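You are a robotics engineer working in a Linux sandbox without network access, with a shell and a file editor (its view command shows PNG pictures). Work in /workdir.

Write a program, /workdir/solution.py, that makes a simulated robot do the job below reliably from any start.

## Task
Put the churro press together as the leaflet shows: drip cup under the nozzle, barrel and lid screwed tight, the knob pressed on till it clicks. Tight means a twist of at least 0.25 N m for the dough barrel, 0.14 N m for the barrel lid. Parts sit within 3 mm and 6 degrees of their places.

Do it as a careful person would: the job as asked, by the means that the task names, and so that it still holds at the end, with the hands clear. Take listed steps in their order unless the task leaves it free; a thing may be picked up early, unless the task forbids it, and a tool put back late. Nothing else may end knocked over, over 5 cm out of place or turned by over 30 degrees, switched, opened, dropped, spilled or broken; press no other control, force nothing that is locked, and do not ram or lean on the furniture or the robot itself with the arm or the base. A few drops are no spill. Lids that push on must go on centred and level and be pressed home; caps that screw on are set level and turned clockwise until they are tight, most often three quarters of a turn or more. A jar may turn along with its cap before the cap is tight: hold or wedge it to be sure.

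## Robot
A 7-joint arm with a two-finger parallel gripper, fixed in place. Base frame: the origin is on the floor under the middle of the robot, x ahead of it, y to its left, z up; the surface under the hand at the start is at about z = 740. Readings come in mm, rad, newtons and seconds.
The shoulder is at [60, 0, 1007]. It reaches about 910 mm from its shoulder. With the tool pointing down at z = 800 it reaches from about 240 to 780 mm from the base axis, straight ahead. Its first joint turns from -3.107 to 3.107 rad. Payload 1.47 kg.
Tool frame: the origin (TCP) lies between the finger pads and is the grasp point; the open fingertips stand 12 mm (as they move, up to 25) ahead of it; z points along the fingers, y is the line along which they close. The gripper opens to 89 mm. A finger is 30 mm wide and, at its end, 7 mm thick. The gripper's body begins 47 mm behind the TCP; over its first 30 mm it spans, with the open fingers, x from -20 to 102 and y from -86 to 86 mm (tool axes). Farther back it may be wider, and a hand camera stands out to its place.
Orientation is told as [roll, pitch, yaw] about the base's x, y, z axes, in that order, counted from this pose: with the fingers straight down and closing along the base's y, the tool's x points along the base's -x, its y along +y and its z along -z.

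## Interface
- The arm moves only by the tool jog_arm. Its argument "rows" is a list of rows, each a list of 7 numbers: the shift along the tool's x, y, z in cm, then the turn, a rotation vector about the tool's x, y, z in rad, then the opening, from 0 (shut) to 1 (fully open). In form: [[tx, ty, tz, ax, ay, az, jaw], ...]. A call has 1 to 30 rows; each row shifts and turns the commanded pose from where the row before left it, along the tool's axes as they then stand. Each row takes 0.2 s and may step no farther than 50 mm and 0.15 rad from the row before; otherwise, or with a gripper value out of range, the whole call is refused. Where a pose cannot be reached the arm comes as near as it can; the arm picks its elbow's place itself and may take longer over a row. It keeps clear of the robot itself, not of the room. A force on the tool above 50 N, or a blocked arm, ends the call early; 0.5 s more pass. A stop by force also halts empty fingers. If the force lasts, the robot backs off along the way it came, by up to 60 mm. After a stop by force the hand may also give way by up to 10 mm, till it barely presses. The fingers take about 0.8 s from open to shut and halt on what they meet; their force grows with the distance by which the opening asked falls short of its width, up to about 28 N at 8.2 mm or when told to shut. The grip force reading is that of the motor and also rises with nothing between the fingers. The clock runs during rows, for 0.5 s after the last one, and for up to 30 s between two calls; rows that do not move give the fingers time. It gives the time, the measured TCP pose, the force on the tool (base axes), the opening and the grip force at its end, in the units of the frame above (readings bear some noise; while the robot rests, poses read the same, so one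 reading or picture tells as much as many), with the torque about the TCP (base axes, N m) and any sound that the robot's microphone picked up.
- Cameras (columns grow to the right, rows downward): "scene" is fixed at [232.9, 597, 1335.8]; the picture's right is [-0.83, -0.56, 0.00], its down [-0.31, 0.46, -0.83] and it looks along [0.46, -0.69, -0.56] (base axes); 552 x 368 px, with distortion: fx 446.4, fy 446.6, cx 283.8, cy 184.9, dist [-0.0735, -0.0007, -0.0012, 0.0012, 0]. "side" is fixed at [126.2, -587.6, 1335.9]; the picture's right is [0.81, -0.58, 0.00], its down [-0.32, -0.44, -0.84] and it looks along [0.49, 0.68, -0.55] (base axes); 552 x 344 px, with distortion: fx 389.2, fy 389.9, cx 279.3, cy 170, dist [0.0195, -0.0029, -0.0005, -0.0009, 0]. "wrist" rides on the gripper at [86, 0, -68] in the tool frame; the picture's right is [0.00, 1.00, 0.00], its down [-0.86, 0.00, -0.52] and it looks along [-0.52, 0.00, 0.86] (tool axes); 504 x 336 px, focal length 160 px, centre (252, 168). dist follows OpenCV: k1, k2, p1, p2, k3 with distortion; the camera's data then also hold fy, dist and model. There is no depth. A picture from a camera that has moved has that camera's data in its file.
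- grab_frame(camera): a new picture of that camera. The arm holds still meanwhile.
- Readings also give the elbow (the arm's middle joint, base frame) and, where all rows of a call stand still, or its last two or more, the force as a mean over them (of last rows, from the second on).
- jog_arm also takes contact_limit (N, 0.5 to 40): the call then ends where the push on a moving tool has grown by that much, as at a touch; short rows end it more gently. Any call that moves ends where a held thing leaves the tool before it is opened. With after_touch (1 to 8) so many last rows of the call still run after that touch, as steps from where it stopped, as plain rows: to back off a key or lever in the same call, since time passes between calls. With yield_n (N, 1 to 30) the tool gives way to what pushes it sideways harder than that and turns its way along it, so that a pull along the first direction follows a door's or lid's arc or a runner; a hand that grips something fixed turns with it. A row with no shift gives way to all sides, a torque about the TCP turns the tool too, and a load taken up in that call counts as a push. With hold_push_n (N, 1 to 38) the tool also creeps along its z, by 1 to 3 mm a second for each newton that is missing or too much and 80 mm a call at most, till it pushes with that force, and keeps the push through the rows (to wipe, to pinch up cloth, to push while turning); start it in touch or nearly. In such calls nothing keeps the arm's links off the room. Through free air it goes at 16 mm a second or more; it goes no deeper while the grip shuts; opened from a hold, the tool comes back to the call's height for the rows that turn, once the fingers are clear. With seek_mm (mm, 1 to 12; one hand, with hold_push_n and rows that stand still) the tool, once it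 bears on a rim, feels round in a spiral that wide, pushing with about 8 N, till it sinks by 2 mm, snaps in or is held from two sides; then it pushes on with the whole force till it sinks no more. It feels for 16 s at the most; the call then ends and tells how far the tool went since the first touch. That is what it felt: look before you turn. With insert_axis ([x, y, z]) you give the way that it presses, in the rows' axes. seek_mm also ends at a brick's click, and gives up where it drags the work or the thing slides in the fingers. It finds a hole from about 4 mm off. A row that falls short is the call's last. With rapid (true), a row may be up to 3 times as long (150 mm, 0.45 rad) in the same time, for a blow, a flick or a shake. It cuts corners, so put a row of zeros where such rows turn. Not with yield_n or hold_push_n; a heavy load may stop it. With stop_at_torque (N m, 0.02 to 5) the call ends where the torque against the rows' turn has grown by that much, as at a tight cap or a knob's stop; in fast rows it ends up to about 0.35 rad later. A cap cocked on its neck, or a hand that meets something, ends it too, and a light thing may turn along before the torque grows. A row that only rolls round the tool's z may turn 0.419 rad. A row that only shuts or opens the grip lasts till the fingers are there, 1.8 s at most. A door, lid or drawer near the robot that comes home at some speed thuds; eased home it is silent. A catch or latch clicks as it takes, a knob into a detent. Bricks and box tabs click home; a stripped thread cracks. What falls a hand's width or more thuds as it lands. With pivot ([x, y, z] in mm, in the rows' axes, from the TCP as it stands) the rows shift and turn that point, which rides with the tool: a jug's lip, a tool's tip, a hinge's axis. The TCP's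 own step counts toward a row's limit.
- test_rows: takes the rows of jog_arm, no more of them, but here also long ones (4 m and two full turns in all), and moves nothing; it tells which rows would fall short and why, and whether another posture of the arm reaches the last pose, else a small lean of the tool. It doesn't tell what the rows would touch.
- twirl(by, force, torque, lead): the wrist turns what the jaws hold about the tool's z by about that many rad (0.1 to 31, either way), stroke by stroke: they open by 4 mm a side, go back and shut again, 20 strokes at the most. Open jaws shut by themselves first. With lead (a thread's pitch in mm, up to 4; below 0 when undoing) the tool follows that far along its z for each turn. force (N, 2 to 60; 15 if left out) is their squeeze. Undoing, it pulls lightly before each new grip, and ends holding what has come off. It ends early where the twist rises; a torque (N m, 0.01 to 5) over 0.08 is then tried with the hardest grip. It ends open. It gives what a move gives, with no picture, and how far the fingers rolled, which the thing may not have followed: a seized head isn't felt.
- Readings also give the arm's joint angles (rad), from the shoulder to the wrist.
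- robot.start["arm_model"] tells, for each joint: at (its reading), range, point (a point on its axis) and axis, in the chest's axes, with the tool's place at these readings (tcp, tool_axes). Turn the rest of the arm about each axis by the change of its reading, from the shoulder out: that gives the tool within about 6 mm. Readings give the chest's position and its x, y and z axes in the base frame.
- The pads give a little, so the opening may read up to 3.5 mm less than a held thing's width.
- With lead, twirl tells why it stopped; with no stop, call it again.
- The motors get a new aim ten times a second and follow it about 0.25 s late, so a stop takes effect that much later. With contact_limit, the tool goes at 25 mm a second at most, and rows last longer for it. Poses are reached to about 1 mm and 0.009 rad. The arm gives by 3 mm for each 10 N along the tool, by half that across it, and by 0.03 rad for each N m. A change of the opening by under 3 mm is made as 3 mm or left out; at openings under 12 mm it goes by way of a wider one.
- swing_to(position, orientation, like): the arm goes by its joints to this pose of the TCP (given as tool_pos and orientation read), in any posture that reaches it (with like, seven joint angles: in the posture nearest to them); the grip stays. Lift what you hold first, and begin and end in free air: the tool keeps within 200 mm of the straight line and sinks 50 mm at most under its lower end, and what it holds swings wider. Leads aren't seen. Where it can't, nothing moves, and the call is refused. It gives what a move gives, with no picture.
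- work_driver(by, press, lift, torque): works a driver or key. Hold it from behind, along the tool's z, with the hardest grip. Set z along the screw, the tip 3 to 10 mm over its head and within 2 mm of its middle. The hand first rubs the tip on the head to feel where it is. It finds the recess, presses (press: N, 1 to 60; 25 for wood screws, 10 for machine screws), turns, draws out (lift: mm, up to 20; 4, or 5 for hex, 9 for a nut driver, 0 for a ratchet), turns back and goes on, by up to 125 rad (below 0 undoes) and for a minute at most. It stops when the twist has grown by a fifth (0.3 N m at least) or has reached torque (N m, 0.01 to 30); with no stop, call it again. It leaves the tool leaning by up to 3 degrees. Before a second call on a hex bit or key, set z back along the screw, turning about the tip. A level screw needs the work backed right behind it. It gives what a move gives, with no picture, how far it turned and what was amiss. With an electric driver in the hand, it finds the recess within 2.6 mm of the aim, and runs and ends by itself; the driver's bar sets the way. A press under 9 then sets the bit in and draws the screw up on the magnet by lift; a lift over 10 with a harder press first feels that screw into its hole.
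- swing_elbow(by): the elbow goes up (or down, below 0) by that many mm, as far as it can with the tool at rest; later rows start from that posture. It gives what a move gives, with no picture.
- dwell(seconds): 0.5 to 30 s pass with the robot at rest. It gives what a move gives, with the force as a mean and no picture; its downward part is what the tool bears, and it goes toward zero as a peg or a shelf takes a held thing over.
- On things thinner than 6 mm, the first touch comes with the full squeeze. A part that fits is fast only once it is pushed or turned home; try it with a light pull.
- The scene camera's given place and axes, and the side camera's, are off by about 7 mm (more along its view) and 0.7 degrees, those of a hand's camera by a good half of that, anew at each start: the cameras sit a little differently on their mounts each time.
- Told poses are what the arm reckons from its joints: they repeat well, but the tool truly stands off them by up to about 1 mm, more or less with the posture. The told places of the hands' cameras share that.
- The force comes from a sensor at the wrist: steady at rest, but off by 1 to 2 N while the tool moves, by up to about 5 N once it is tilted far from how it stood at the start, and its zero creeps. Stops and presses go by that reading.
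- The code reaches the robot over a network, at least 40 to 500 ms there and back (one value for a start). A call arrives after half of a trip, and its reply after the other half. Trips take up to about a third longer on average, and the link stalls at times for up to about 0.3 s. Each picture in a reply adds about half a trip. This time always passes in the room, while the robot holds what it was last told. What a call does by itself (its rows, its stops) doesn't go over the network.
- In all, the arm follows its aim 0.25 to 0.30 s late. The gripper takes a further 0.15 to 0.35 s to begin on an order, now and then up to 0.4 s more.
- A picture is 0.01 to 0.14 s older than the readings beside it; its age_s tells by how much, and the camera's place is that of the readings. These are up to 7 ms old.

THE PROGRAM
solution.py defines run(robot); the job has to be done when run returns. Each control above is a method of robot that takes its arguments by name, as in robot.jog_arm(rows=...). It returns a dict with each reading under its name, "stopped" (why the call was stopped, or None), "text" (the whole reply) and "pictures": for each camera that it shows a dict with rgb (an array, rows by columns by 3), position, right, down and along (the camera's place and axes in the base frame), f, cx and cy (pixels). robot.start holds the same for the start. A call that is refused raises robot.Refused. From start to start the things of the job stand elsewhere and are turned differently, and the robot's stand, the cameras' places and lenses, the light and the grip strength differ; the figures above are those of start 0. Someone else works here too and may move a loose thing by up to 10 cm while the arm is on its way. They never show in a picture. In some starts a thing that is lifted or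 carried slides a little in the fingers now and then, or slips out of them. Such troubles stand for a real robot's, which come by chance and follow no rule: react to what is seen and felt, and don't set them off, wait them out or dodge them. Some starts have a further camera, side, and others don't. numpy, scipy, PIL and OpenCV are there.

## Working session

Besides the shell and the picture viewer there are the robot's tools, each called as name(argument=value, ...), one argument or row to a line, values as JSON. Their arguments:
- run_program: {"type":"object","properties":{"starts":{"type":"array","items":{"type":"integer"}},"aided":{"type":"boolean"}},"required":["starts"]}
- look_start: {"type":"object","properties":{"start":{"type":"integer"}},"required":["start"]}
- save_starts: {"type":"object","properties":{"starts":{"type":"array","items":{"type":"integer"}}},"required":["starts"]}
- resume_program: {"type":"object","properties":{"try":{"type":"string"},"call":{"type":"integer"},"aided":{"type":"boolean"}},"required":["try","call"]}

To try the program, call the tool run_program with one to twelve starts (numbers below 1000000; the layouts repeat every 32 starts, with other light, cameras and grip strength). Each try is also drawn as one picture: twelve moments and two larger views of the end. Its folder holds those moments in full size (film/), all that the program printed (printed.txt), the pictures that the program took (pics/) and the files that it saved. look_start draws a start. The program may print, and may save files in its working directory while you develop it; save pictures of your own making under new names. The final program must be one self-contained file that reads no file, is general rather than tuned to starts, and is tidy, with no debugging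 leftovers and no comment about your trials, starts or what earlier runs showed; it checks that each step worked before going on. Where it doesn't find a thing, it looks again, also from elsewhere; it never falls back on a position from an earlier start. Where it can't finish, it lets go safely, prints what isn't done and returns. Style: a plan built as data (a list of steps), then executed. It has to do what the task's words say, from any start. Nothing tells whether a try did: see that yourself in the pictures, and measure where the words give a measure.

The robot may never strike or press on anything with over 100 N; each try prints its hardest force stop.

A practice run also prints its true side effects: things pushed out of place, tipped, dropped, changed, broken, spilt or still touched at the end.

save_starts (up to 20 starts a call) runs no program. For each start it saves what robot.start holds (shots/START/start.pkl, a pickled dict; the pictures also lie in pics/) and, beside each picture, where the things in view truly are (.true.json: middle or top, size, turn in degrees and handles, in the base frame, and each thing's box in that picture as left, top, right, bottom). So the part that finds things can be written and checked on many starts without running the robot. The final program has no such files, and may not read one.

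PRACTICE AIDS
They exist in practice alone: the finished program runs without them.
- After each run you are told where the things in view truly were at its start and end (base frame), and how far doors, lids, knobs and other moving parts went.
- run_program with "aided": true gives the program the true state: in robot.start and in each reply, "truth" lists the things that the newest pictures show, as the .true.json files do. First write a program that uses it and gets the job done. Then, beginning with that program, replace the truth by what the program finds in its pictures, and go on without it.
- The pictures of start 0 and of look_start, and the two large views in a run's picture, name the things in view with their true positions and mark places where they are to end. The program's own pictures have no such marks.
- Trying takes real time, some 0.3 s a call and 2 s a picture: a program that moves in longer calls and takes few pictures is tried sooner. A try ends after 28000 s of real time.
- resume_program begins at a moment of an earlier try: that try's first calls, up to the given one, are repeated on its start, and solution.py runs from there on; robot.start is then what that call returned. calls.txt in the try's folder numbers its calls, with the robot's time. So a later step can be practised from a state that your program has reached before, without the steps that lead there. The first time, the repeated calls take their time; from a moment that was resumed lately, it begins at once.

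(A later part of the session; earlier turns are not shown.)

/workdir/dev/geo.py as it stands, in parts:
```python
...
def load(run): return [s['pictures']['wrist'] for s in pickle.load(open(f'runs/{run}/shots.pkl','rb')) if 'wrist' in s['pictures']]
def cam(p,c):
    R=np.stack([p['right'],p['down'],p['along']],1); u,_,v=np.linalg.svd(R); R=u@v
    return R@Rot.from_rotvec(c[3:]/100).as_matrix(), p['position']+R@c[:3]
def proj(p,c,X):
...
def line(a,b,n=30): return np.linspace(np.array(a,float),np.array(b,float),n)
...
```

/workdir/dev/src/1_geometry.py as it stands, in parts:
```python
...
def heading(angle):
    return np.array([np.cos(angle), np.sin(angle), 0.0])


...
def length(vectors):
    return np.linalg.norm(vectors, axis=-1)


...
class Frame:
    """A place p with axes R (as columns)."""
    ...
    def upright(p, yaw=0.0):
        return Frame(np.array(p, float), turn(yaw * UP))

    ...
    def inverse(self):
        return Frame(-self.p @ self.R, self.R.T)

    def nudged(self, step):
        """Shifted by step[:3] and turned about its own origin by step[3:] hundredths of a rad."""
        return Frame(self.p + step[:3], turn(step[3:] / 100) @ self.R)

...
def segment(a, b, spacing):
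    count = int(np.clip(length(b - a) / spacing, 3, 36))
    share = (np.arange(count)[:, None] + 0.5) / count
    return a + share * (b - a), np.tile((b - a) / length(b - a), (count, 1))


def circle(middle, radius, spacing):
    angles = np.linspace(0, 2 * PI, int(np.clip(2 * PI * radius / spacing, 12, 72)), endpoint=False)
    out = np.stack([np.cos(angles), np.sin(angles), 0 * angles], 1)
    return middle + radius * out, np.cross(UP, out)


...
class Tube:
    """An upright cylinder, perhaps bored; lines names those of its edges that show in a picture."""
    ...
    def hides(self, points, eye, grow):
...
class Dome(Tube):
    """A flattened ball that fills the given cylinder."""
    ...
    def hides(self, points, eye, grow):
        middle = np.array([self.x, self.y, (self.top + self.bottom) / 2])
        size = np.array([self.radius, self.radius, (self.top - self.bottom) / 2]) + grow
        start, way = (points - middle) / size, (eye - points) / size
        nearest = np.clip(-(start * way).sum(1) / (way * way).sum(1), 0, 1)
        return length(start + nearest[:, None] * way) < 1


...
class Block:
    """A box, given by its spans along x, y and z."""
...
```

View /workdir/dev/a.png

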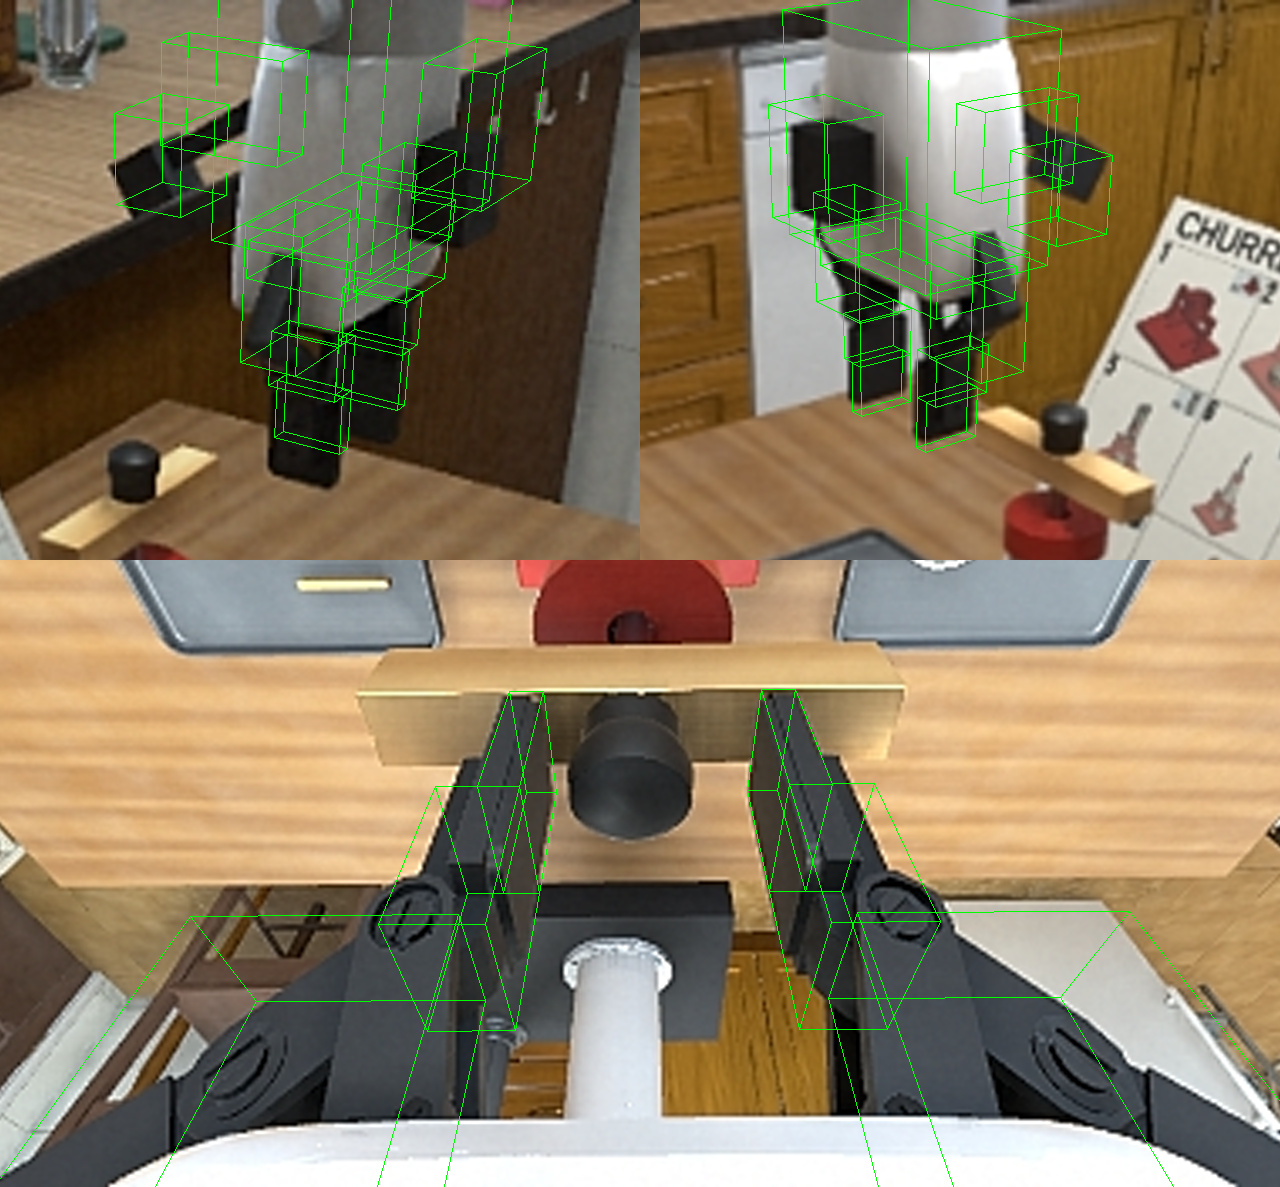

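```bash
cd /workdir && cat > dev/src/2_shapes.py <<'E'


# ------------------------------------------------------------------ the things

@dataclass(frozen=True)
class Shape:
    """Solids about the middle of a thing's underside. It is searched for by the top face of the first."""
    colour: str
    solids: tuple
    period: float = 0.0      # the turn after which it looks the same again; 0 for round things
    rest: float = 4.0        # height of its underside over the table, as it is laid out

    @property
    def height(self):
        return max(solid.top for solid in self.solids)

    def distance(self, points):
        return np.min([solid.distance(points) for solid in self.solids], 0)

    def skin(self):
        return np.vstack([solid.skin() for solid in self.solids])


# The stand's origin lies under its collar; its x axis points to the front, where the cup goes in.
STAND = Shape("red", period=2 * PI, rest=0.0, solids=(
    Block((-49.5, 85.5), (-80, 80), (0, 12.5), lines=("top",)),
    Tube(33, 64, 94, bore=27.5, lines=("top", "bore", "sides")),
    Tube(33, 64, 91.8, bore=25.3, lines=("bore",)),
    Tube(33, 64, 72, bore=15, lines=()),
    Tube(8, 12, 84, y=60, lines=("top",)),
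    Tube(8, 12, 84, y=-60, lines=("top",)),
    Block((-7, 7), (32, 60), (66, 82), lines=()),
    Block((-7, 7), (-60, -32), (66, 82), lines=()),
    Block((-33, 28), (30, 34), (12, 20), lines=()),
    Block((-33, 28), (-34, -30), (12, 20), lines=())))
CUP = Shape("white", (Tube(28, 0, 18, bore=24.8, lines=("top", "bore")), Tube(26, 0, 2, lines=())))
NOZZLE = Shape("brass", (Tube(24.5, 11.5, 18, bore=8, lines=("top", "foot")), Tube(12, 0, 11.5, lines=())))
RING = Shape("orange", (Tube(24.5, 0, 6, bore=16.75),), rest=12.0)
BARREL = Shape("steel", (Tube(24.5, 0, 110, bore=21.5),))
PLUNGER = Shape("white", (Tube(20.5, 0, 16), Tube(5, 16, 139, lines=("sides",)), Tube(3.5, 139, 166, lines=("sides",))))
LID = Shape("red", (Tube(29, 0, 19, bore=7),))
HANDLE = Shape("wood", period=PI, solids=(
    Block((-60, 60), (-11, 11), (0, 18)), Tube(6, 0, 17.9, bore=3.9, lines=("bore",))))
KNOB = Shape("black", (Dome(13, 13, 24), Tube(11.5, 0, 15, lines=("foot", "sides"))))
TRAY = Shape("slate", (Block((-130, 130), (-100, 100), (0, 4), lines=()),
                       Block((-130, 130), (-100, 100), (12, 13), lines=("top",))), period=PI, rest=0.0)


def fingertip(opening):
    """How far the fingertips stand ahead of the TCP."""
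    return np.sqrt(55 ** 2 - (opening / 2 - 9) ** 2) - 29.9


def hand(opening):
    """The gripper with its camera, in the tool frame."""
    half, tip = opening / 2, fingertip(opening)
    solids = [Block((-21, 21), (-50, 50), (-77, -46)), Block((-34, 34), (-52, 52), (-170, -77)),
              Block((-56, -30), (-22, 22), (-130, -80)), Block((20, 85), (-10, 10), (-115, -77)),
              Block((68, 102), (-18, 18), (-88, -50))]
    for side, (width, thick, near, far) in product((-1, 1), (
            (15, 7, 0, 18), (15, 14, 18, 42), (12, 26, 42, 62), (12, 42, 62, 95))):
        solids.append(Block((-width, width), (side * half, side * (half + thick)), (tip - far, tip - near)))
    return solids


@dataclass(eq=False)
class Thing:
    name: str
    shape: Shape
    pose: Frame = None
E
cat > dev/src/3_vision.py <<'E'


# ------------------------------------------------------------------ seeing

class View:
    """A picture of the hand camera, with the pose of the tool and its opening at that moment."""
    BODY_ROW = 288      # the gripper's body fills the picture below this row

    def __init__(self, picture, tool, opening):
        self.image = gaussian_filter(picture["rgb"].astype(np.float32), (0.6, 0.6, 0))
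        u, _, v = np.linalg.svd(np.stack([picture[axis] for axis in ("right", "down", "along")], 1))
        self.told = Frame(np.array(picture["position"], float), u @ v)
        self.focal, self.middle = picture["f"], np.array([picture["cx"], picture["cy"]]) - 0.5
        self.tool, self.fingers = tool, hand(opening)[5:]

    def pixels(self, camera, points):
        seen = camera.local(points)
        return self.middle + self.focal * seen[..., :2] / np.maximum(seen[..., 2:], 1.0)

    def shows(self, camera, points):
        """Which points lie in the picture and are not behind the fingers."""
        column, row = self.pixels(camera, points).T
        free = (camera.local(points)[:, 2] > 20) & (row > 4) & (row < self.BODY_ROW)
        free &= (column > 4) & (column < self.image.shape[1] - 5)
        for finger in self.fingers:
            free[free] = ~finger.hides(self.tool.local(points[free]), self.tool.local(camera.p), 1.2)
        return free

    def colours(self, pixels):
        where = [pixels[..., 1], pixels[..., 0]]
        return np.stack([map_coordinates(self.image[..., k], where, order=1, mode="nearest") for k in range(3)], -1)

    def edges(self, pixels, normals, reach):
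        """Offset (px) and contrast of the best colour edge along each normal."""
        steps = np.arange(-reach - 1, reach + 1.01, 0.25)
        colours = self.colours(pixels[:, None] + normals[:, None] * steps[:, None])
        slope, steps = length(colours[:, 4:] - colours[:, :-4]), steps[2:-2]
        peaks = (slope[:, 1:-1] >= slope[:, 2:]) & (slope[:, 1:-1] > slope[:, :-2])
        worth = np.sqrt(slope[:, 1:-1]) * peaks * np.exp(-(steps[1:-1] / reach) ** 2)
        rows, best = np.arange(len(pixels)), worth.argmax(1) + 1
        before, peak, after = (slope[rows, best + k] for k in (-1, 0, 1))
        offset = steps[best] + 0.25 * np.clip(0.5 * (before - after) / np.minimum(before - 2 * peak + after, -1e-6), -1, 1)
        return offset, peak * peaks.any(1)


class Sight:
    """Finds things in views and measures them by their edges."""

    def __init__(self):
        self.mount = Frame.upright((0, 0, 0))     # where the camera truly sits, in its told frame

    def camera(self, view):
        return view.told @ self.mount

    def visible(self, view, thing, points, others):
        camera = self.camera(view)
        free = view.shows(camera, points)
        for other in [thing] + [t for t in others if t is not thing]:
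            local, eye = other.pose.local(points), other.pose.local(camera.p)
            for solid in other.shape.solids:
                free &= ~solid.hides(local, eye, -0.15 if other is thing else 0.6)
        return free

    def match(self, view, thing, others, reach):
        """The thing's visible edge points (in its own frame), each with the edge found next to it."""
        camera = self.camera(view)
        eye = thing.pose.local(camera.p)
        spacing = 3 * length(eye - thing.shape.height / 2 * UP) / view.focal
        points, tangents = (np.vstack(rows) for rows in zip(
            *(line for solid in thing.shape.solids for line in solid.edges(eye, spacing))))
        free = self.visible(view, thing, thing.pose(points), others)
        points, tangents = points[free], tangents[free]
        pixels = view.pixels(camera, thing.pose(points))
        along = view.pixels(camera, thing.pose(points + 0.1 * tangents)) - pixels
        normals = along[:, ::-1] * (1, -1) / (length(along)[:, None] + 1e-9)
        offset, contrast = view.edges(pixels, normals, reach)
        return points, normals, pixels + normals * offset[:, None], contrast ** 2 / (contrast ** 2 + 6 ** 2), offset

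    def fit(self, views, freedoms, others=(), mount=None, reaches=(3.5, 2.2, 1.5, 1.2)):
        """Moves things till their edges lie on those in the views.

        freedoms tells for each thing how it may move: six rows of steps as for Frame.nudged, each as
        large as is plausible. With mount, such rows for the camera, that is fitted along with them.
        """
        things = list(freedoms)
        others = list({*things, *others})
        starts, mount_start = [thing.pose for thing in things], self.mount
        bases = [*freedoms.values(), np.zeros((6, 6)) if mount is None else mount]
        state = np.zeros((len(bases), 6))
        for reach in reaches:
            matches = [(view, k, self.match(view, thing, others, reach))
                       for view in views for k, thing in enumerate(things)]
            for _ in range(3):
                normal, pull = np.eye(state.size), -state.ravel()
                for view, k, (points, normals, found, trust, _) in matches:
                    camera, pose = self.camera(view), things[k].pose
                    seen = camera.local(pose(points))
                    miss = ((view.pixels(camera, pose(points)) - found) * normals).sum(1)
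                    slope = np.c_[normals, -(normals * seen[:, :2]).sum(1) / seen[:, 2]] * view.focal / seen[:, 2:]
                    rows = np.zeros((len(points), *state.shape))
                    way = slope @ camera.R.T
                    rows[:, k] = np.c_[way, np.cross(points @ pose.R.T, way) / 100] @ bases[k].T
                    rows[:, -1] = -np.c_[slope, np.cross(seen, slope) / 100] @ bases[-1].T
                    rows = rows.reshape(-1, state.size)
                    weight = 2 * trust / (1 + (miss / (0.25 * reach)) ** 2)
                    normal += rows.T @ (weight[:, None] * rows)
                    pull = pull - rows.T @ (weight * miss)
                state += np.linalg.solve(normal, pull).reshape(state.shape)
                for thing, start, base, amounts in zip(things, starts, bases, state):
                    thing.pose = start.nudged(amounts @ base)
                self.mount = mount_start.nudged(state[-1] @ bases[-1])

    def support(self, views, thing, others=()):
        """The share of the thing's visible edges that the views bear out; None if too little of it shows."""
        matches = [self.match(view, thing, others, 1.2) for view in views]
        marks = np.concatenate([trust * np.exp(-(offset / 0.7) ** 2) for *_, trust, offset in matches])
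        return marks.mean() if len(marks) >= 10 else None
E
cat > dev/lib.py <<'E'
import glob,pickle,time,json,sys,os
for f in sorted(glob.glob('/workdir/dev/src/[0-9]*.py')): exec(compile(open(f).read(),f,'exec'))
np.set_printoptions(suppress=True,precision=2,linewidth=170)
SH={'press stand':STAND,'drip cup':CUP,'star nozzle':NOZZLE,'sealing ring':RING,'plunger':PLUNGER,'cross handle':HANDLE,'dough barrel':BARREL,'barrel lid':LID,'top knob':KNOB}
def toolof(st): return Frame(np.array(st['tool_pos'],float),Rotation.from_euler('xyz',st['orientation']).as_matrix()@np.diag([-1.,1,-1]))
def views_of(run):
    S=[s for s in pickle.load(open(f'/workdir/runs/{run}/shots.pkl','rb')) if 'wrist' in s['pictures']]
    V=[]
    for s in S:
        v=View(s['pictures']['wrist'],toolof(s['state']),s['state']['opening']); v.raw=s['pictures']['wrist']['rgb']; v.truth=s.get('truth'); V.append(v)
    return V
def true_things(truth):
    out={}
    for t in truth:
        if t['name'] not in SH: continue
        sh=SH[t['name']]; c=np.array(t['centre'],float); yaw=np.radians(t['yaw']); c[2]=t['foot_top_z'][0]
        if sh is STAND: yaw-=PI/2; c-=18*heading(yaw)
        out[t['name']]=Thing(t['name'],sh,Frame.upright(c,yaw))
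    return out
def overlay(sight,v,things,box=None,sc=3,others=None):
    im=cv2.resize(v.raw[...,::-1],None,fx=sc,fy=sc,interpolation=cv2.INTER_CUBIC)
    for t in things:
        pts,n,found,trust,off=sight.match(v,t,others or things,1.2)
        for q,w,o in zip((v.pixels(sight.camera(v),t.pose(pts))+.5)*sc-.5,trust,off):
            cv2.circle(im,(int(q[0]*16),int(q[1]*16)),16,(0,255,0) if w>.5 and abs(o)<.6 else (255,0,255),-1,cv2.LINE_AA,4)
    if box: im=im[int(box[1]*sc):int(box[3]*sc),int(box[0]*sc):int(box[2]*sc)]
    return im
def tile(ims,nc,path='/workdir/dev/a.png'):
    ims=list(ims)
    while len(ims)%nc: ims.append(ims[0]*0)
    cv2.imwrite(path,np.vstack([np.hstack(ims[i:i+nc]) for i in range(0,len(ims),nc)]))
def mvec(m): return np.r_[m.p,Rotation.from_matrix(m.R).as_rotvec()*100]
STARTS=(0,1,2,3,5,6,7,9,14,17,20,21)
E
cat > dev/t.py <<'E'
exec(open('/workdir/dev/lib.py').read())
M=np.diag([4,4,4,.8,.8,.8])
for s in STARTS:
    V=views_of(f'009_start{s}'); T=true_things(V[1].truth); T0=true_things(V[1].truth); S=Sight(); t0=time.time()
    fr={t:np.diag([5,5,.0,0,0,5 if t.shape.period else 0]) for t in T.values()}
    S.fit(V,fr,mount=M,reaches=(5,3.5,2.2,1.5,1.2))
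    print(s,mvec(S.mount),round(time.time()-t0,1),' '.join(f"{(T[n].pose.p-T0[n].pose.p)[:2].round(1)}{S.support(V,T[n],T.values()):.2f}" for n in T))
    if s==9: tile([overlay(S,V[1],list(T.values()),(110,20,504,200),3.5),np.hstack([overlay(S,V[k],list(T.values()),(155,80,352,250),3.5)[:,:689] for k in (3,4)]+[np.zeros((595,1,3),'u1')])],1)
E
python dev/t.py
```

```text
0 [-1.12  0.38  3.69  0.14 -0.38  1.12] 1.0 [0.  0.2]0.66 [-0.1  0.6]0.70 [-0.2  0.3]0.82 [-0.2  0.2]0.70 [-0.   0.1]0.72 [0.1 0.5]0.80 [ 0.1 -0. ]0.67 [-0.2  0.3]0.80 [-0.6  0.6]0.54
1 [ 2.07 -0.9  -0.86  0.11  0.28 -0.19] 0.9 [0.2 0.8]0.53 [1.1 1.1]0.53 [-0.4  0.7]0.68 [-0.4  1. ]0.67 [0.1 1.5]0.63 [0.9 0.5]0.77 [-0.1  1.4]0.66 [0.5 0.4]0.68 [ 1.4 -0.4]0.43
2 [ 4.62 -2.78 -5.49 -0.51 -0.58  0.29] 0.7 [-0.8  0.4]0.43 [-1.1  0.9]0.57 [-3.   2.6]0.66 [-2.7  1.9]0.58 [-1.5  2.3]0.58 [-2.  -2.3]0.54 [-0.4  1.6]0.37 [-1.7  1.3]0.47 [-1. -3.]0.29
3 [ 0.97  1.91  0.21  0.65 -0.54 -0.33] 0.7 [ 0.5 -0.3]0.62 [ 0.1 -1.3]0.78 [ 0.7 -0.1]0.71 [0.8 0.5]0.68 [1.  0.2]0.66 [ 0.4 -1.3]0.76 [1.2 0.5]0.66 [-0.2 -1.7]0.75 [ 0.4 -1.6]0.53
5 [-4.69 -1.62  2.22 -0.23  0.41  0.04] 0.7 [1.2 0.2]0.44 [ 1.5 -2.4]0.48 [ 1.3 -1.3]0.60 [ 1.2 -0.9]0.62 [ 2.6 -1.3]0.55 [ 2.8 -2.2]0.67 [2.8 0.3]0.62 [ 1.5 -3.2]0.44 [2.8 1.9]0.26
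6 [-2.29  0.62  2.05  1.17  0.28 -0.4 ] 0.7 [ 0.3 -1.5]0.63 [-0.1 -1. ]0.76 [ 0.5 -0.5]0.78 [ 0.3 -0.7]0.71 [ 0.3 -0.2]0.73 [ 0.5 -1. ]0.81 [ 0.5 -0. ]0.70 [-0.1 -1.2]0.80 [ 0.8 -1.2]0.52
7 [ 0.24  1.57  3.07 -0.03 -0.21  0.63] 0.6 [-0.4  0.6]0.65 [-0.1 -0.1]0.73 [0.  0.1]0.81 [-0.4  0.2]0.71 [-0.1  0.6]0.71 [0.  0.2]0.79 [-0.1  0.7]0.71 [-0.3 -0.4]0.77 [-0.2  0.5]0.54
9 [-2.67  2.25 -1.83  1.02  0.    0.14] 0.7 [ 0.1 -1. ]0.56 [-0.1 -0.1]0.63 [ 0.3 -0.6]0.73 [-0.7 -0.4]0.70 [-0.6 -0.3]0.67 [-0.5 -0.7]0.80 [-0.5 -0.6]0.71 [-0.8 -1.1]0.70 [-0.3 -2.2]0.48
14 [ 1.74 -2.22 -3.12 -0.68  0.88  1.12] 0.7 [0.2 0.6]0.65 [-0.3 -0.7]0.80 [-0.2  0.4]0.78 [-0.   0.1]0.71 [0.2 0.3]0.72 [-0.8 -0.5]0.76 [0.2 0.3]0.67 [-0.4 -0.6]0.76 [-0.8 -1.3]0.52
17 [ 3.78  0.35 -4.86  0.01  0.4  -0.31] 0.7 [ 0.7 -0.5]0.66 [ 0.3 -0.5]0.82 [ 0.1 -0.4]0.80 [ 0.1 -0.3]0.72 [ 0.2 -0.1]0.74 [ 0.4 -0.3]0.85 [ 0.3 -0.2]0.71 [ 0.3 -0.6]0.78 [ 0.5 -0.9]0.55
20 [-4.76 -0.04 -4.59  0.07  1.34  0.71] 0.7 [ 0.7 -1.1]0.22 [ 0.5 -3.5]0.39 [0.  2.3]0.20 [0.3 1.6]0.23 [4.2 0.5]0.21 [-0.4 -4. ]0.45 [ 1.6 -0.8]0.18 [-0.  -5.1]0.42 [-0.7 -5.2]0.35
21 [-2.74 -1.24 -0.93  0.78 -0.31  0.25] 0.6 [-0.1  0.3]0.57 [-0.4  0.5]0.73 [-0.1 -0.1]0.77 [-0.3  0.3]0.73 [-0.5  0.3]0.71 [-0.3  0.4]0.80 [-0.5  0.8]0.66 [-0.5  0. ]0.73 [-0.4 -0.1]0.47
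```

View /workdir/dev/a.png

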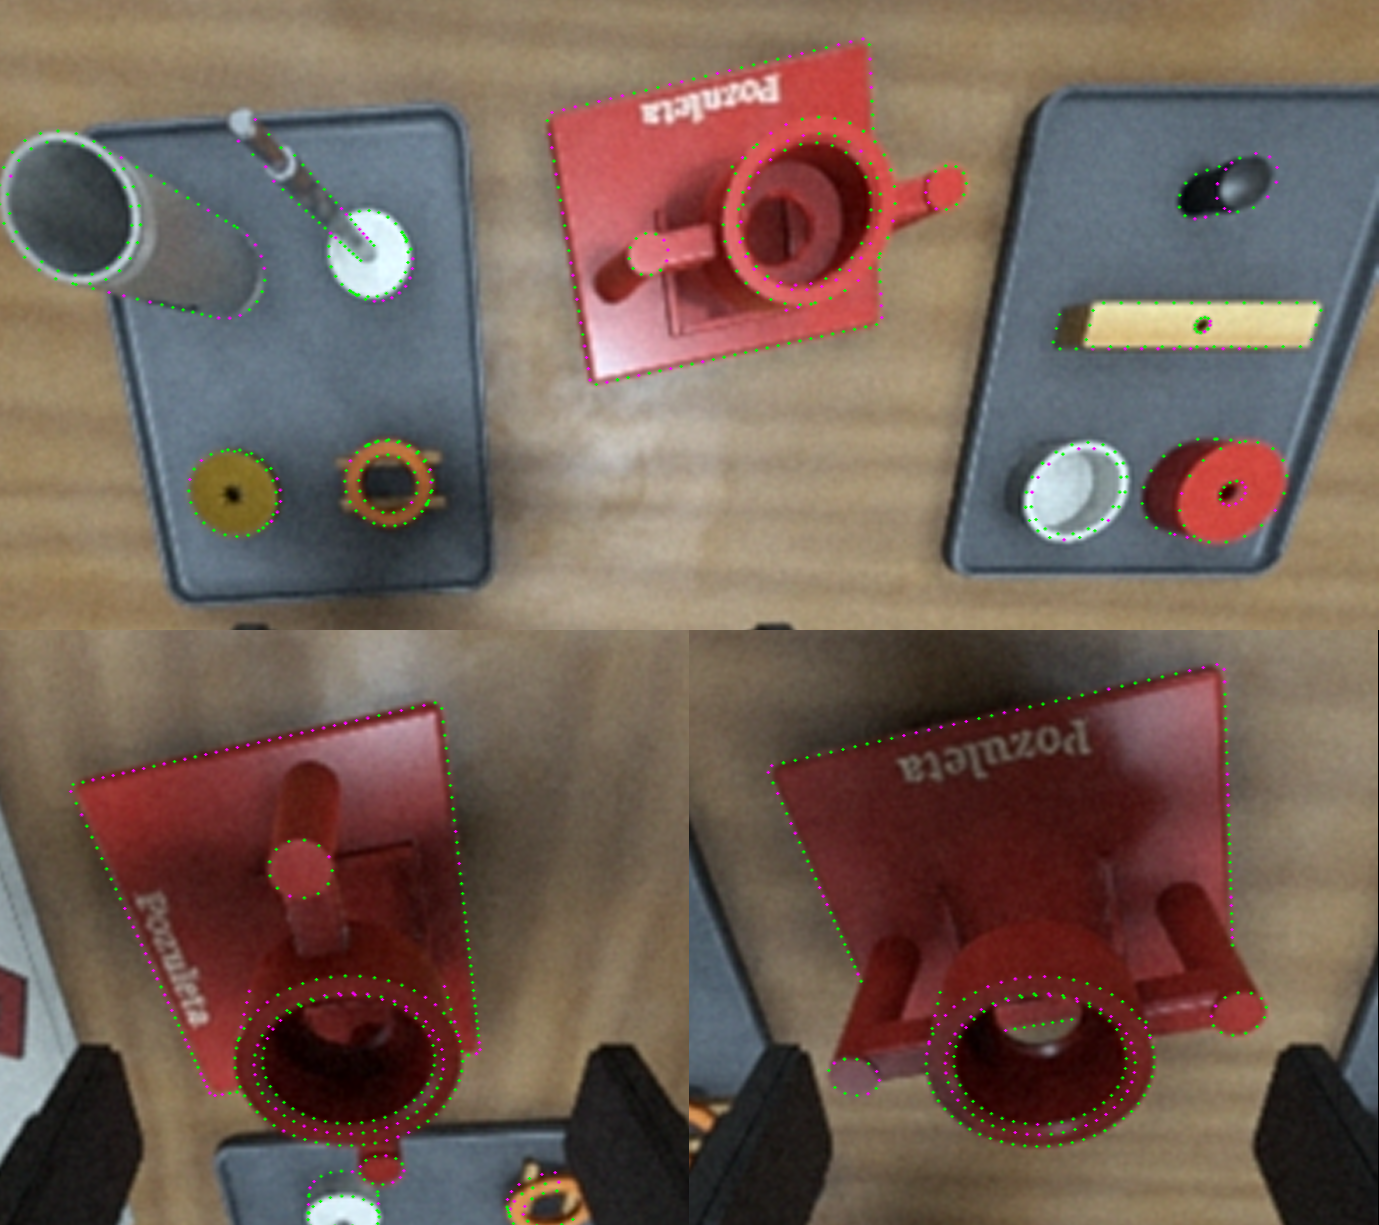

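```bash
cd /workdir && cat > dev/t.py <<'E'
exec(open('/workdir/dev/lib.py').read())
M=np.diag([4,4,4,.8,.8,.8])
D={s:views_of(f'009_start{s}') for s in STARTS}
def edges(self, pixels, normals, reach):
    grain=max(0.25,reach/GR)
    n=int(np.ceil(reach/grain))+4
    steps=np.arange(-n,n+1)*grain
    colours = self.colours(pixels[:, None] + normals[:, None] * steps[:, None])
    slope, steps = length(colours[:, 4:] - colours[:, :-4]), steps[2:-2]
    peaks = (slope[:, 1:-1] >= slope[:, 2:]) & (slope[:, 1:-1] > slope[:, :-2])
    worth = slope[:, 1:-1]**PW * peaks * np.exp(-K*(steps[1:-1] / reach) ** 2)
    rows, best = np.arange(len(pixels)), worth.argmax(1) + 1
    before, peak, after = (slope[rows, best + k] for k in (-1, 0, 1))
    offset = steps[best] + grain * np.clip(0.5 * (before - after) / np.minimum(before - 2 * peak + after, -1e-6), -1, 1)
    return offset, peak * peaks.any(1)
View.edges=edges
for GR,PW,K,re in ((10,.5,1,(8,8,5,5,3.5,3.5,2.2,1.5,1.2)),(10,1,1,(8,8,5,5,3.5,3.5,2.2,1.5,1.2)),(10,1,.5,(8,8,5,5,3.5,3.5,2.2,1.5,1.2)),(10,1,.5,(8,5,3.5,2.2,1.5))):
  print(GR,PW,K,re); out=[]
  for s in STARTS:
    V=D[s]; T=true_things(V[1].truth); T0=true_things(V[1].truth); S=Sight(); t0=time.time()
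    fr={t:np.diag([5,5,.0,0,0,5 if t.shape.period else 0]) for t in T.values()}
    S.fit(V,fr,mount=M,reaches=re)
    e=np.array([(T[n].pose.p-T0[n].pose.p)[:2] for n in T])
    out.append(f"{s}:{np.sqrt((e**2).mean()):.2f}/{np.mean([S.support(V,T[n],T.values()) for n in T]):.2f}")
    if len(re)==9 and K==.5: print('  ',s,mvec(S.mount),e.mean(0))
  print(' '.join(out))
E
python dev/t.py
```

```text
10 0.5 1 (8, 8, 5, 5, 3.5, 3.5, 2.2, 1.5, 1.2)
0:0.31/0.71 1:0.84/0.62 2:1.11/0.68 3:0.88/0.68 5:0.35/0.70 6:0.74/0.71 7:0.35/0.71 9:0.73/0.66 14:0.49/0.72 17:0.37/0.74 20:2.85/0.44 21:0.33/0.69
10 1 1 (8, 8, 5, 5, 3.5, 3.5, 2.2, 1.5, 1.2)
0:0.32/0.71 1:0.81/0.62 2:1.11/0.67 3:0.88/0.68 5:0.35/0.70 6:0.73/0.71 7:0.35/0.71 9:0.77/0.67 14:0.49/0.71 17:0.37/0.73 20:2.33/0.57 21:0.33/0.69
10 1 0.5 (8, 8, 5, 5, 3.5, 3.5, 2.2, 1.5, 1.2)
   0 [-1.11  0.44  3.78  0.15 -0.38  1.11] [-0.17  0.27]
   1 [ 2.08 -0.95 -0.88  0.1   0.28 -0.2 ] [0.25 0.77]
   2 [ 3.63 -1.98 -8.16  0.1   0.16  0.45] [-0.72  0.33]
   3 [ 0.96  1.91  0.21  0.65 -0.53 -0.34] [ 0.55 -0.56]
   5 [-4.81  0.34  6.77 -0.04 -0.44 -0.  ] [-0.2   0.07]
   6 [-2.3   0.59  2.03  1.16  0.28 -0.4 ] [ 0.35 -0.81]
   7 [ 0.25  1.54  3.07 -0.05 -0.21  0.64] [-0.17  0.26]
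   9 [-2.67  2.22 -1.82  1.01  0.    0.13] [-0.32 -0.79]
   14 [ 1.67 -2.29 -3.14 -0.71  0.92  1.17] [-0.25 -0.12]
   17 [ 3.78  0.31 -4.88 -0.    0.41 -0.32] [ 0.3  -0.32]
   20 [ -6.5    1.85 -14.75  -0.09  -0.37   0.45] [-1.    0.91]
   21 [-2.77 -1.31 -1.01  0.76 -0.3   0.25] [-0.34  0.23]
0:0.31/0.70 1:0.80/0.62 2:1.10/0.67 3:0.88/0.67 5:0.35/0.69 6:0.74/0.71 7:0.36/0.70 9:0.77/0.66 14:0.48/0.71 17:0.37/0.72 20:2.35/0.56 21:0.33/0.69
10 1 0.5 (8, 5, 3.5, 2.2, 1.5)
0:0.28/0.70 1:0.82/0.62 2:1.10/0.67 3:0.88/0.67 5:0.36/0.69 6:0.73/0.71 7:0.37/0.70 9:0.73/0.66 14:0.50/0.71 17:0.37/0.72 20:2.97/0.36 21:0.31/0.68
```

```bash
cd /workdir && cat > dev/t.py <<'E'
exec(open('/workdir/dev/lib.py').read())
M=np.diag([4,4,8,.8,.8,.8])
ims=[]
for s in (0,17,20):
    V=views_of(f'009_start{s}'); T=true_things(V[1].truth); S=Sight()
    fr={t:np.diag([5,5,.0,0,0,5 if t.shape.period else 0]) for t in T.values()}
    if s==20: S.mount=Frame.upright((-5,2,-16))
    S.fit(V,fr,mount=M,reaches=(8,8,5,5,3.5,3.5,2.2,1.5,1.2)); print(mvec(S.mount),np.mean([S.support(V,T[n],T.values()) for n in T]))
    v=V[1]; sc=6; im=cv2.resize((255*(v.raw[...,::-1]/255)**.55).astype('u1'),None,fx=sc,fy=sc,interpolation=cv2.INTER_CUBIC)
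    for b in (v.fingers[0],v.fingers[4]):
        lo,hi=b.spans; cs=np.array(list(product(*zip(lo,hi))));  uv=(((v.pixels(S.camera(v),v.tool(cs))+.5)*sc-.5)*16).astype(int)
        for a in range(8):
            for k in(1,2,4):
                if not a&k: cv2.line(im,tuple(uv[a].tolist()),tuple(uv[a|k].tolist()),(0,255,0),1,cv2.LINE_AA,4)
    ims.append(np.hstack([im[185*sc:275*sc,125*sc:210*sc],im[185*sc:275*sc,295*sc:380*sc]]))
tile(ims,1); im=cv2.imread('dev/a.png'); cv2.imwrite('dev/a.png',im[:1080])
E
python dev/t.py
```

```text
[-1.1   0.42  3.76  0.14 -0.39  1.12] 0.7130935838863147
[ 3.79  0.35 -4.88  0.01  0.41 -0.31] 0.7392813802864812
[ -6.54   1.91 -14.77  -0.07  -0.37   0.47] 0.6041384576467964
```

View /workdir/dev/a.png

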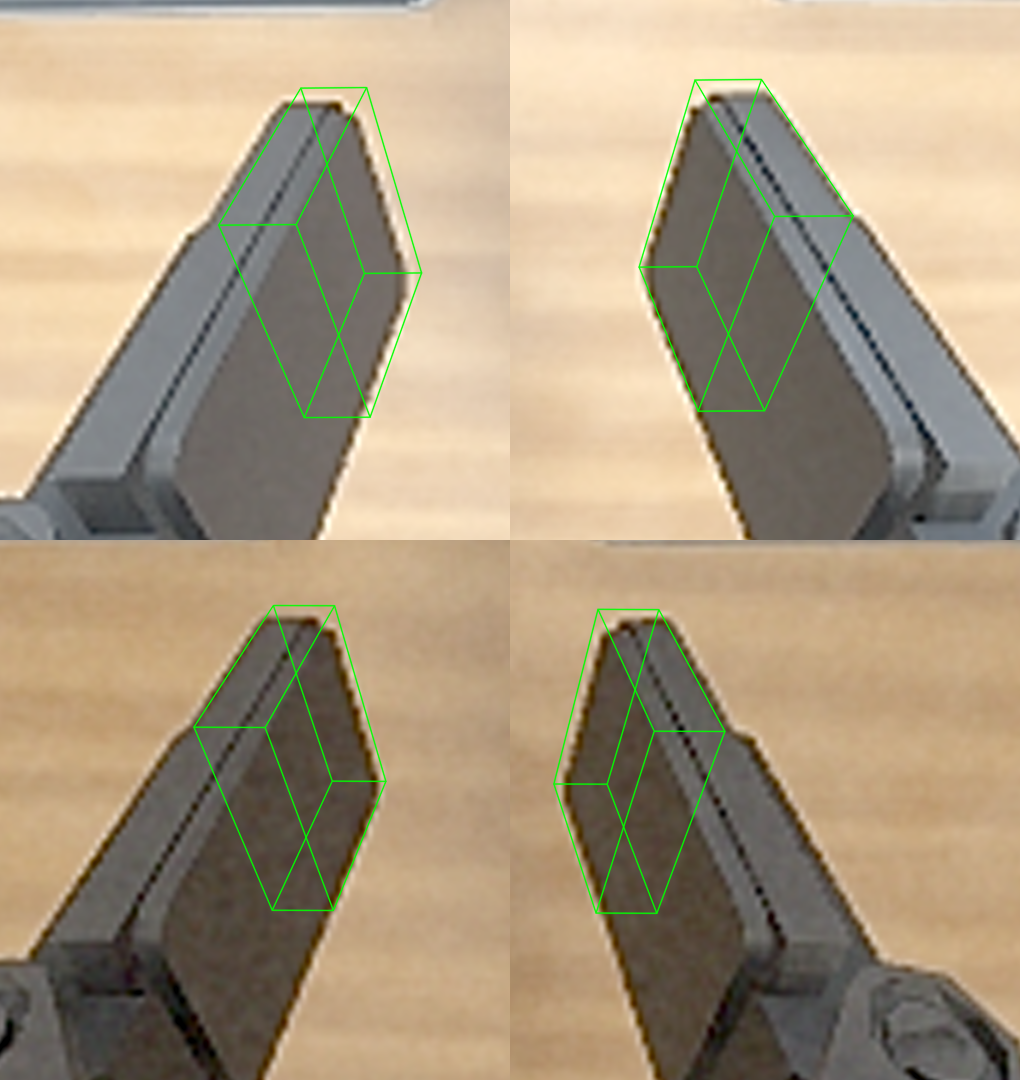

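```bash
cd /workdir && cat > dev/t.py <<'E'
exec(open('/workdir/dev/lib.py').read())
from scipy.optimize import least_squares
M=np.diag([4,4,8,.8,.8,.8]); data=[]
for s in STARTS:
    V=views_of(f'009_start{s}'); T=true_things(V[1].truth); S=Sight()
    fr={t:np.diag([5,5,.0,0,0,5 if t.shape.period else 0]) for t in T.values()}
    if s==20: S.mount=Frame.upright((-5,2,-16))
    S.fit(V,fr,mount=M,reaches=(8,8,5,5,3.5,3.5,2.2,1.5,1.2)); data.append((s,S,V))
h=88.7/2
def lines(x,k):
    tA,xB,yC,yD,tE=x
    L=[((11,h,tA),(-11,h,tA)),((xB,h,6),(xB,h,-22)),((15,h+yC,8),(15,h+yC,-4)),((15,h+yD,-10),(15,h+yD,-28)),((15,h+3,tE),(15,h+5.5,tE))]
    return [segment(np.array(a,float)*(1,k,1),np.array(b,float)*(1,k,1),2) for a,b in L]
x=np.array([10,-14.5,6.5,8,10.])
for it,reach in enumerate((3,2,2)):
    obs=[]
    for s,S,V in data:
        for v in V[:3]:
            for k in(-1,1):
                for i,(p,t) in enumerate(lines(x,k)):
                    c=S.camera(v); q=v.pixels(c,v.tool(p)); al=v.pixels(c,v.tool(p+.1*t))-q; n=al[:,::-1]*(1,-1)/length(al)[:,None]
                    o,w=v.edges(q,n,reach); obs.append((s,c,v,k,i,q+n*o[:,None],n))
    f=lambda x:[((v.pixels(c,v.tool(lines(x,k)[i][0]))-e)*n).sum(1) for s,c,v,k,i,e,n in obs]
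    x=least_squares(lambda x:np.concatenate(f(x)),x,loss='soft_l1').x; print(x)
R=f(x)
for s in STARTS: print(s,np.array([np.mean([r.mean() for r,o in zip(R,obs) if o[0]==s and o[3]==k and o[4]==i]) for k in(-1,1) for i in range(5)]))
for i in range(5): print(i,np.mean([r*o[3] for r,o in zip(R,obs) if o[4]==i],0))
E
python dev/t.py
```

```text
[  9.89 -13.96   7.71   8.69  10.12]
[  9.91 -13.96   7.74   8.77  10.11]
[  9.91 -13.96   7.74   8.8   10.11]
0 [ 0.4   0.29  0.48  0.4  -0.09  0.42  0.58  0.3   0.86 -0.23]
1 [ 0.51  0.73  0.57  0.55  0.26 -0.4  -0.43 -0.12 -0.63 -0.11]
2 [ 0.39 -0.75 -0.66 -0.73 -1.2  -1.29 -0.6  -0.35 -0.71  1.11]
3 [-0.65  0.37  0.89  0.65  1.45  0.3  -0.42 -0.79 -0.7  -1.23]
5 [ 0.25  0.34  0.62  0.81  0.82  0.58  0.07 -0.21  0.9  -0.52]
6 [-1.02 -0.79 -0.64 -0.53  0.28 -0.32 -0.85 -0.82 -0.46 -0.63]
7 [ 0.02 -0.09  0.05 -0.42 -0.14  0.63  0.48  0.55  1.02 -0.01]
9 [-0.35 -0.77 -0.97 -0.91 -0.33 -0.79 -0.6  -0.21  0.37  0.47]
14 [ 0.67  0.43  0.52  0.66 -0.49  0.3   0.57  0.66  0.14  0.47]
17 [-0.43 -0.31  0.04 -0.35  0.19 -0.01 -0.39 -0.27 -1.26 -0.89]
20 [ 1.05  0.84 -0.09  1.16 -1.32 -0.35  0.61  1.15  0.81  1.33]
21 [ 0.07 -0.06 -0.4   0.09 -0.08  0.55  0.8   1.1   1.69  0.27]
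0 [ 0.08 -0.07 -0.05 -0.01 -0.09 -0.09 -0.04 -0.1  -0.04 -0.12 -0.06]
1 [-0.01  0.   -0.07 -0.03 -0.06 -0.05  0.01  0.01  0.01 -0.02  0.01 -0.02 -0.02  0.01]
2 [ 0.04  0.03  0.04 -0.01  0.01  0.02]
3 [ 0.11  0.07  0.04  0.02 -0.    0.01 -0.03  0.07 -0.04]
4 [ 0.07  0.02 -0.  ]
```

```bash
cd /workdir && cat > dev/t.py <<'E'
exec(open('/workdir/dev/lib.py').read())
ref=None
for s in STARTS:
    V=views_of(f'009_start{s}'); m=[v.tool.inverse()@v.told for v in V]
    ref=ref or m[0]
    a=np.array([np.r_[k.p,Rotation.from_matrix(ref.R.T@k.R).as_rotvec()*100] for k in m]); print(s,a.mean(0),a.std(0))
print(ref.R.round(4).tolist())
E
python dev/t.py
```

```text
0 [ 86.89  -0.06 -67.79   0.1    0.03  -0.1 ] [0.41 0.36 0.42 0.1  0.08 0.07]
1 [ 86.74  -0.02 -67.58   0.09   0.22  -0.16] [0.39 0.46 0.37 0.13 0.12 0.2 ]
2 [ 86.37   0.17 -67.93   0.11   0.19  -0.12] [0.28 0.46 0.23 0.06 0.06 0.14]
3 [ 86.47   0.08 -67.42   0.03   0.15  -0.15] [0.29 0.47 0.31 0.08 0.08 0.15]
5 [ 86.74  -0.03 -67.66   0.02  -0.01  -0.1 ] [0.32 0.31 0.14 0.06 0.07 0.12]
6 [ 86.93   0.12 -67.53   0.04   0.18  -0.03] [0.26 0.24 0.14 0.1  0.09 0.13]
7 [ 86.36  -0.17 -67.6    0.08   0.12  -0.07] [0.23 0.19 0.17 0.08 0.16 0.08]
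9 [ 86.38   0.17 -67.79   0.07   0.09  -0.07] [0.27 0.37 0.2  0.13 0.17 0.12]
14 [ 86.11  -0.18 -67.55   0.14   0.16  -0.09] [0.37 0.34 0.16 0.13 0.05 0.13]
17 [ 86.65   0.15 -67.67   0.06   0.16  -0.31] [0.18 0.43 0.08 0.05 0.1  0.14]
20 [ 84.43  -0.3  -64.3   -0.     0.12  -0.03] [0.48 0.44 0.31 0.07 0.1  0.12]
21 [ 86.23   0.02 -67.63   0.09   0.15  -0.08] [0.21 0.35 0.27 0.05 0.08 0.11]
[[-0.0014, -0.8555, -0.5178], [1.0, -0.0007, -0.0015], [0.0009, -0.5178, 0.8555]]
```

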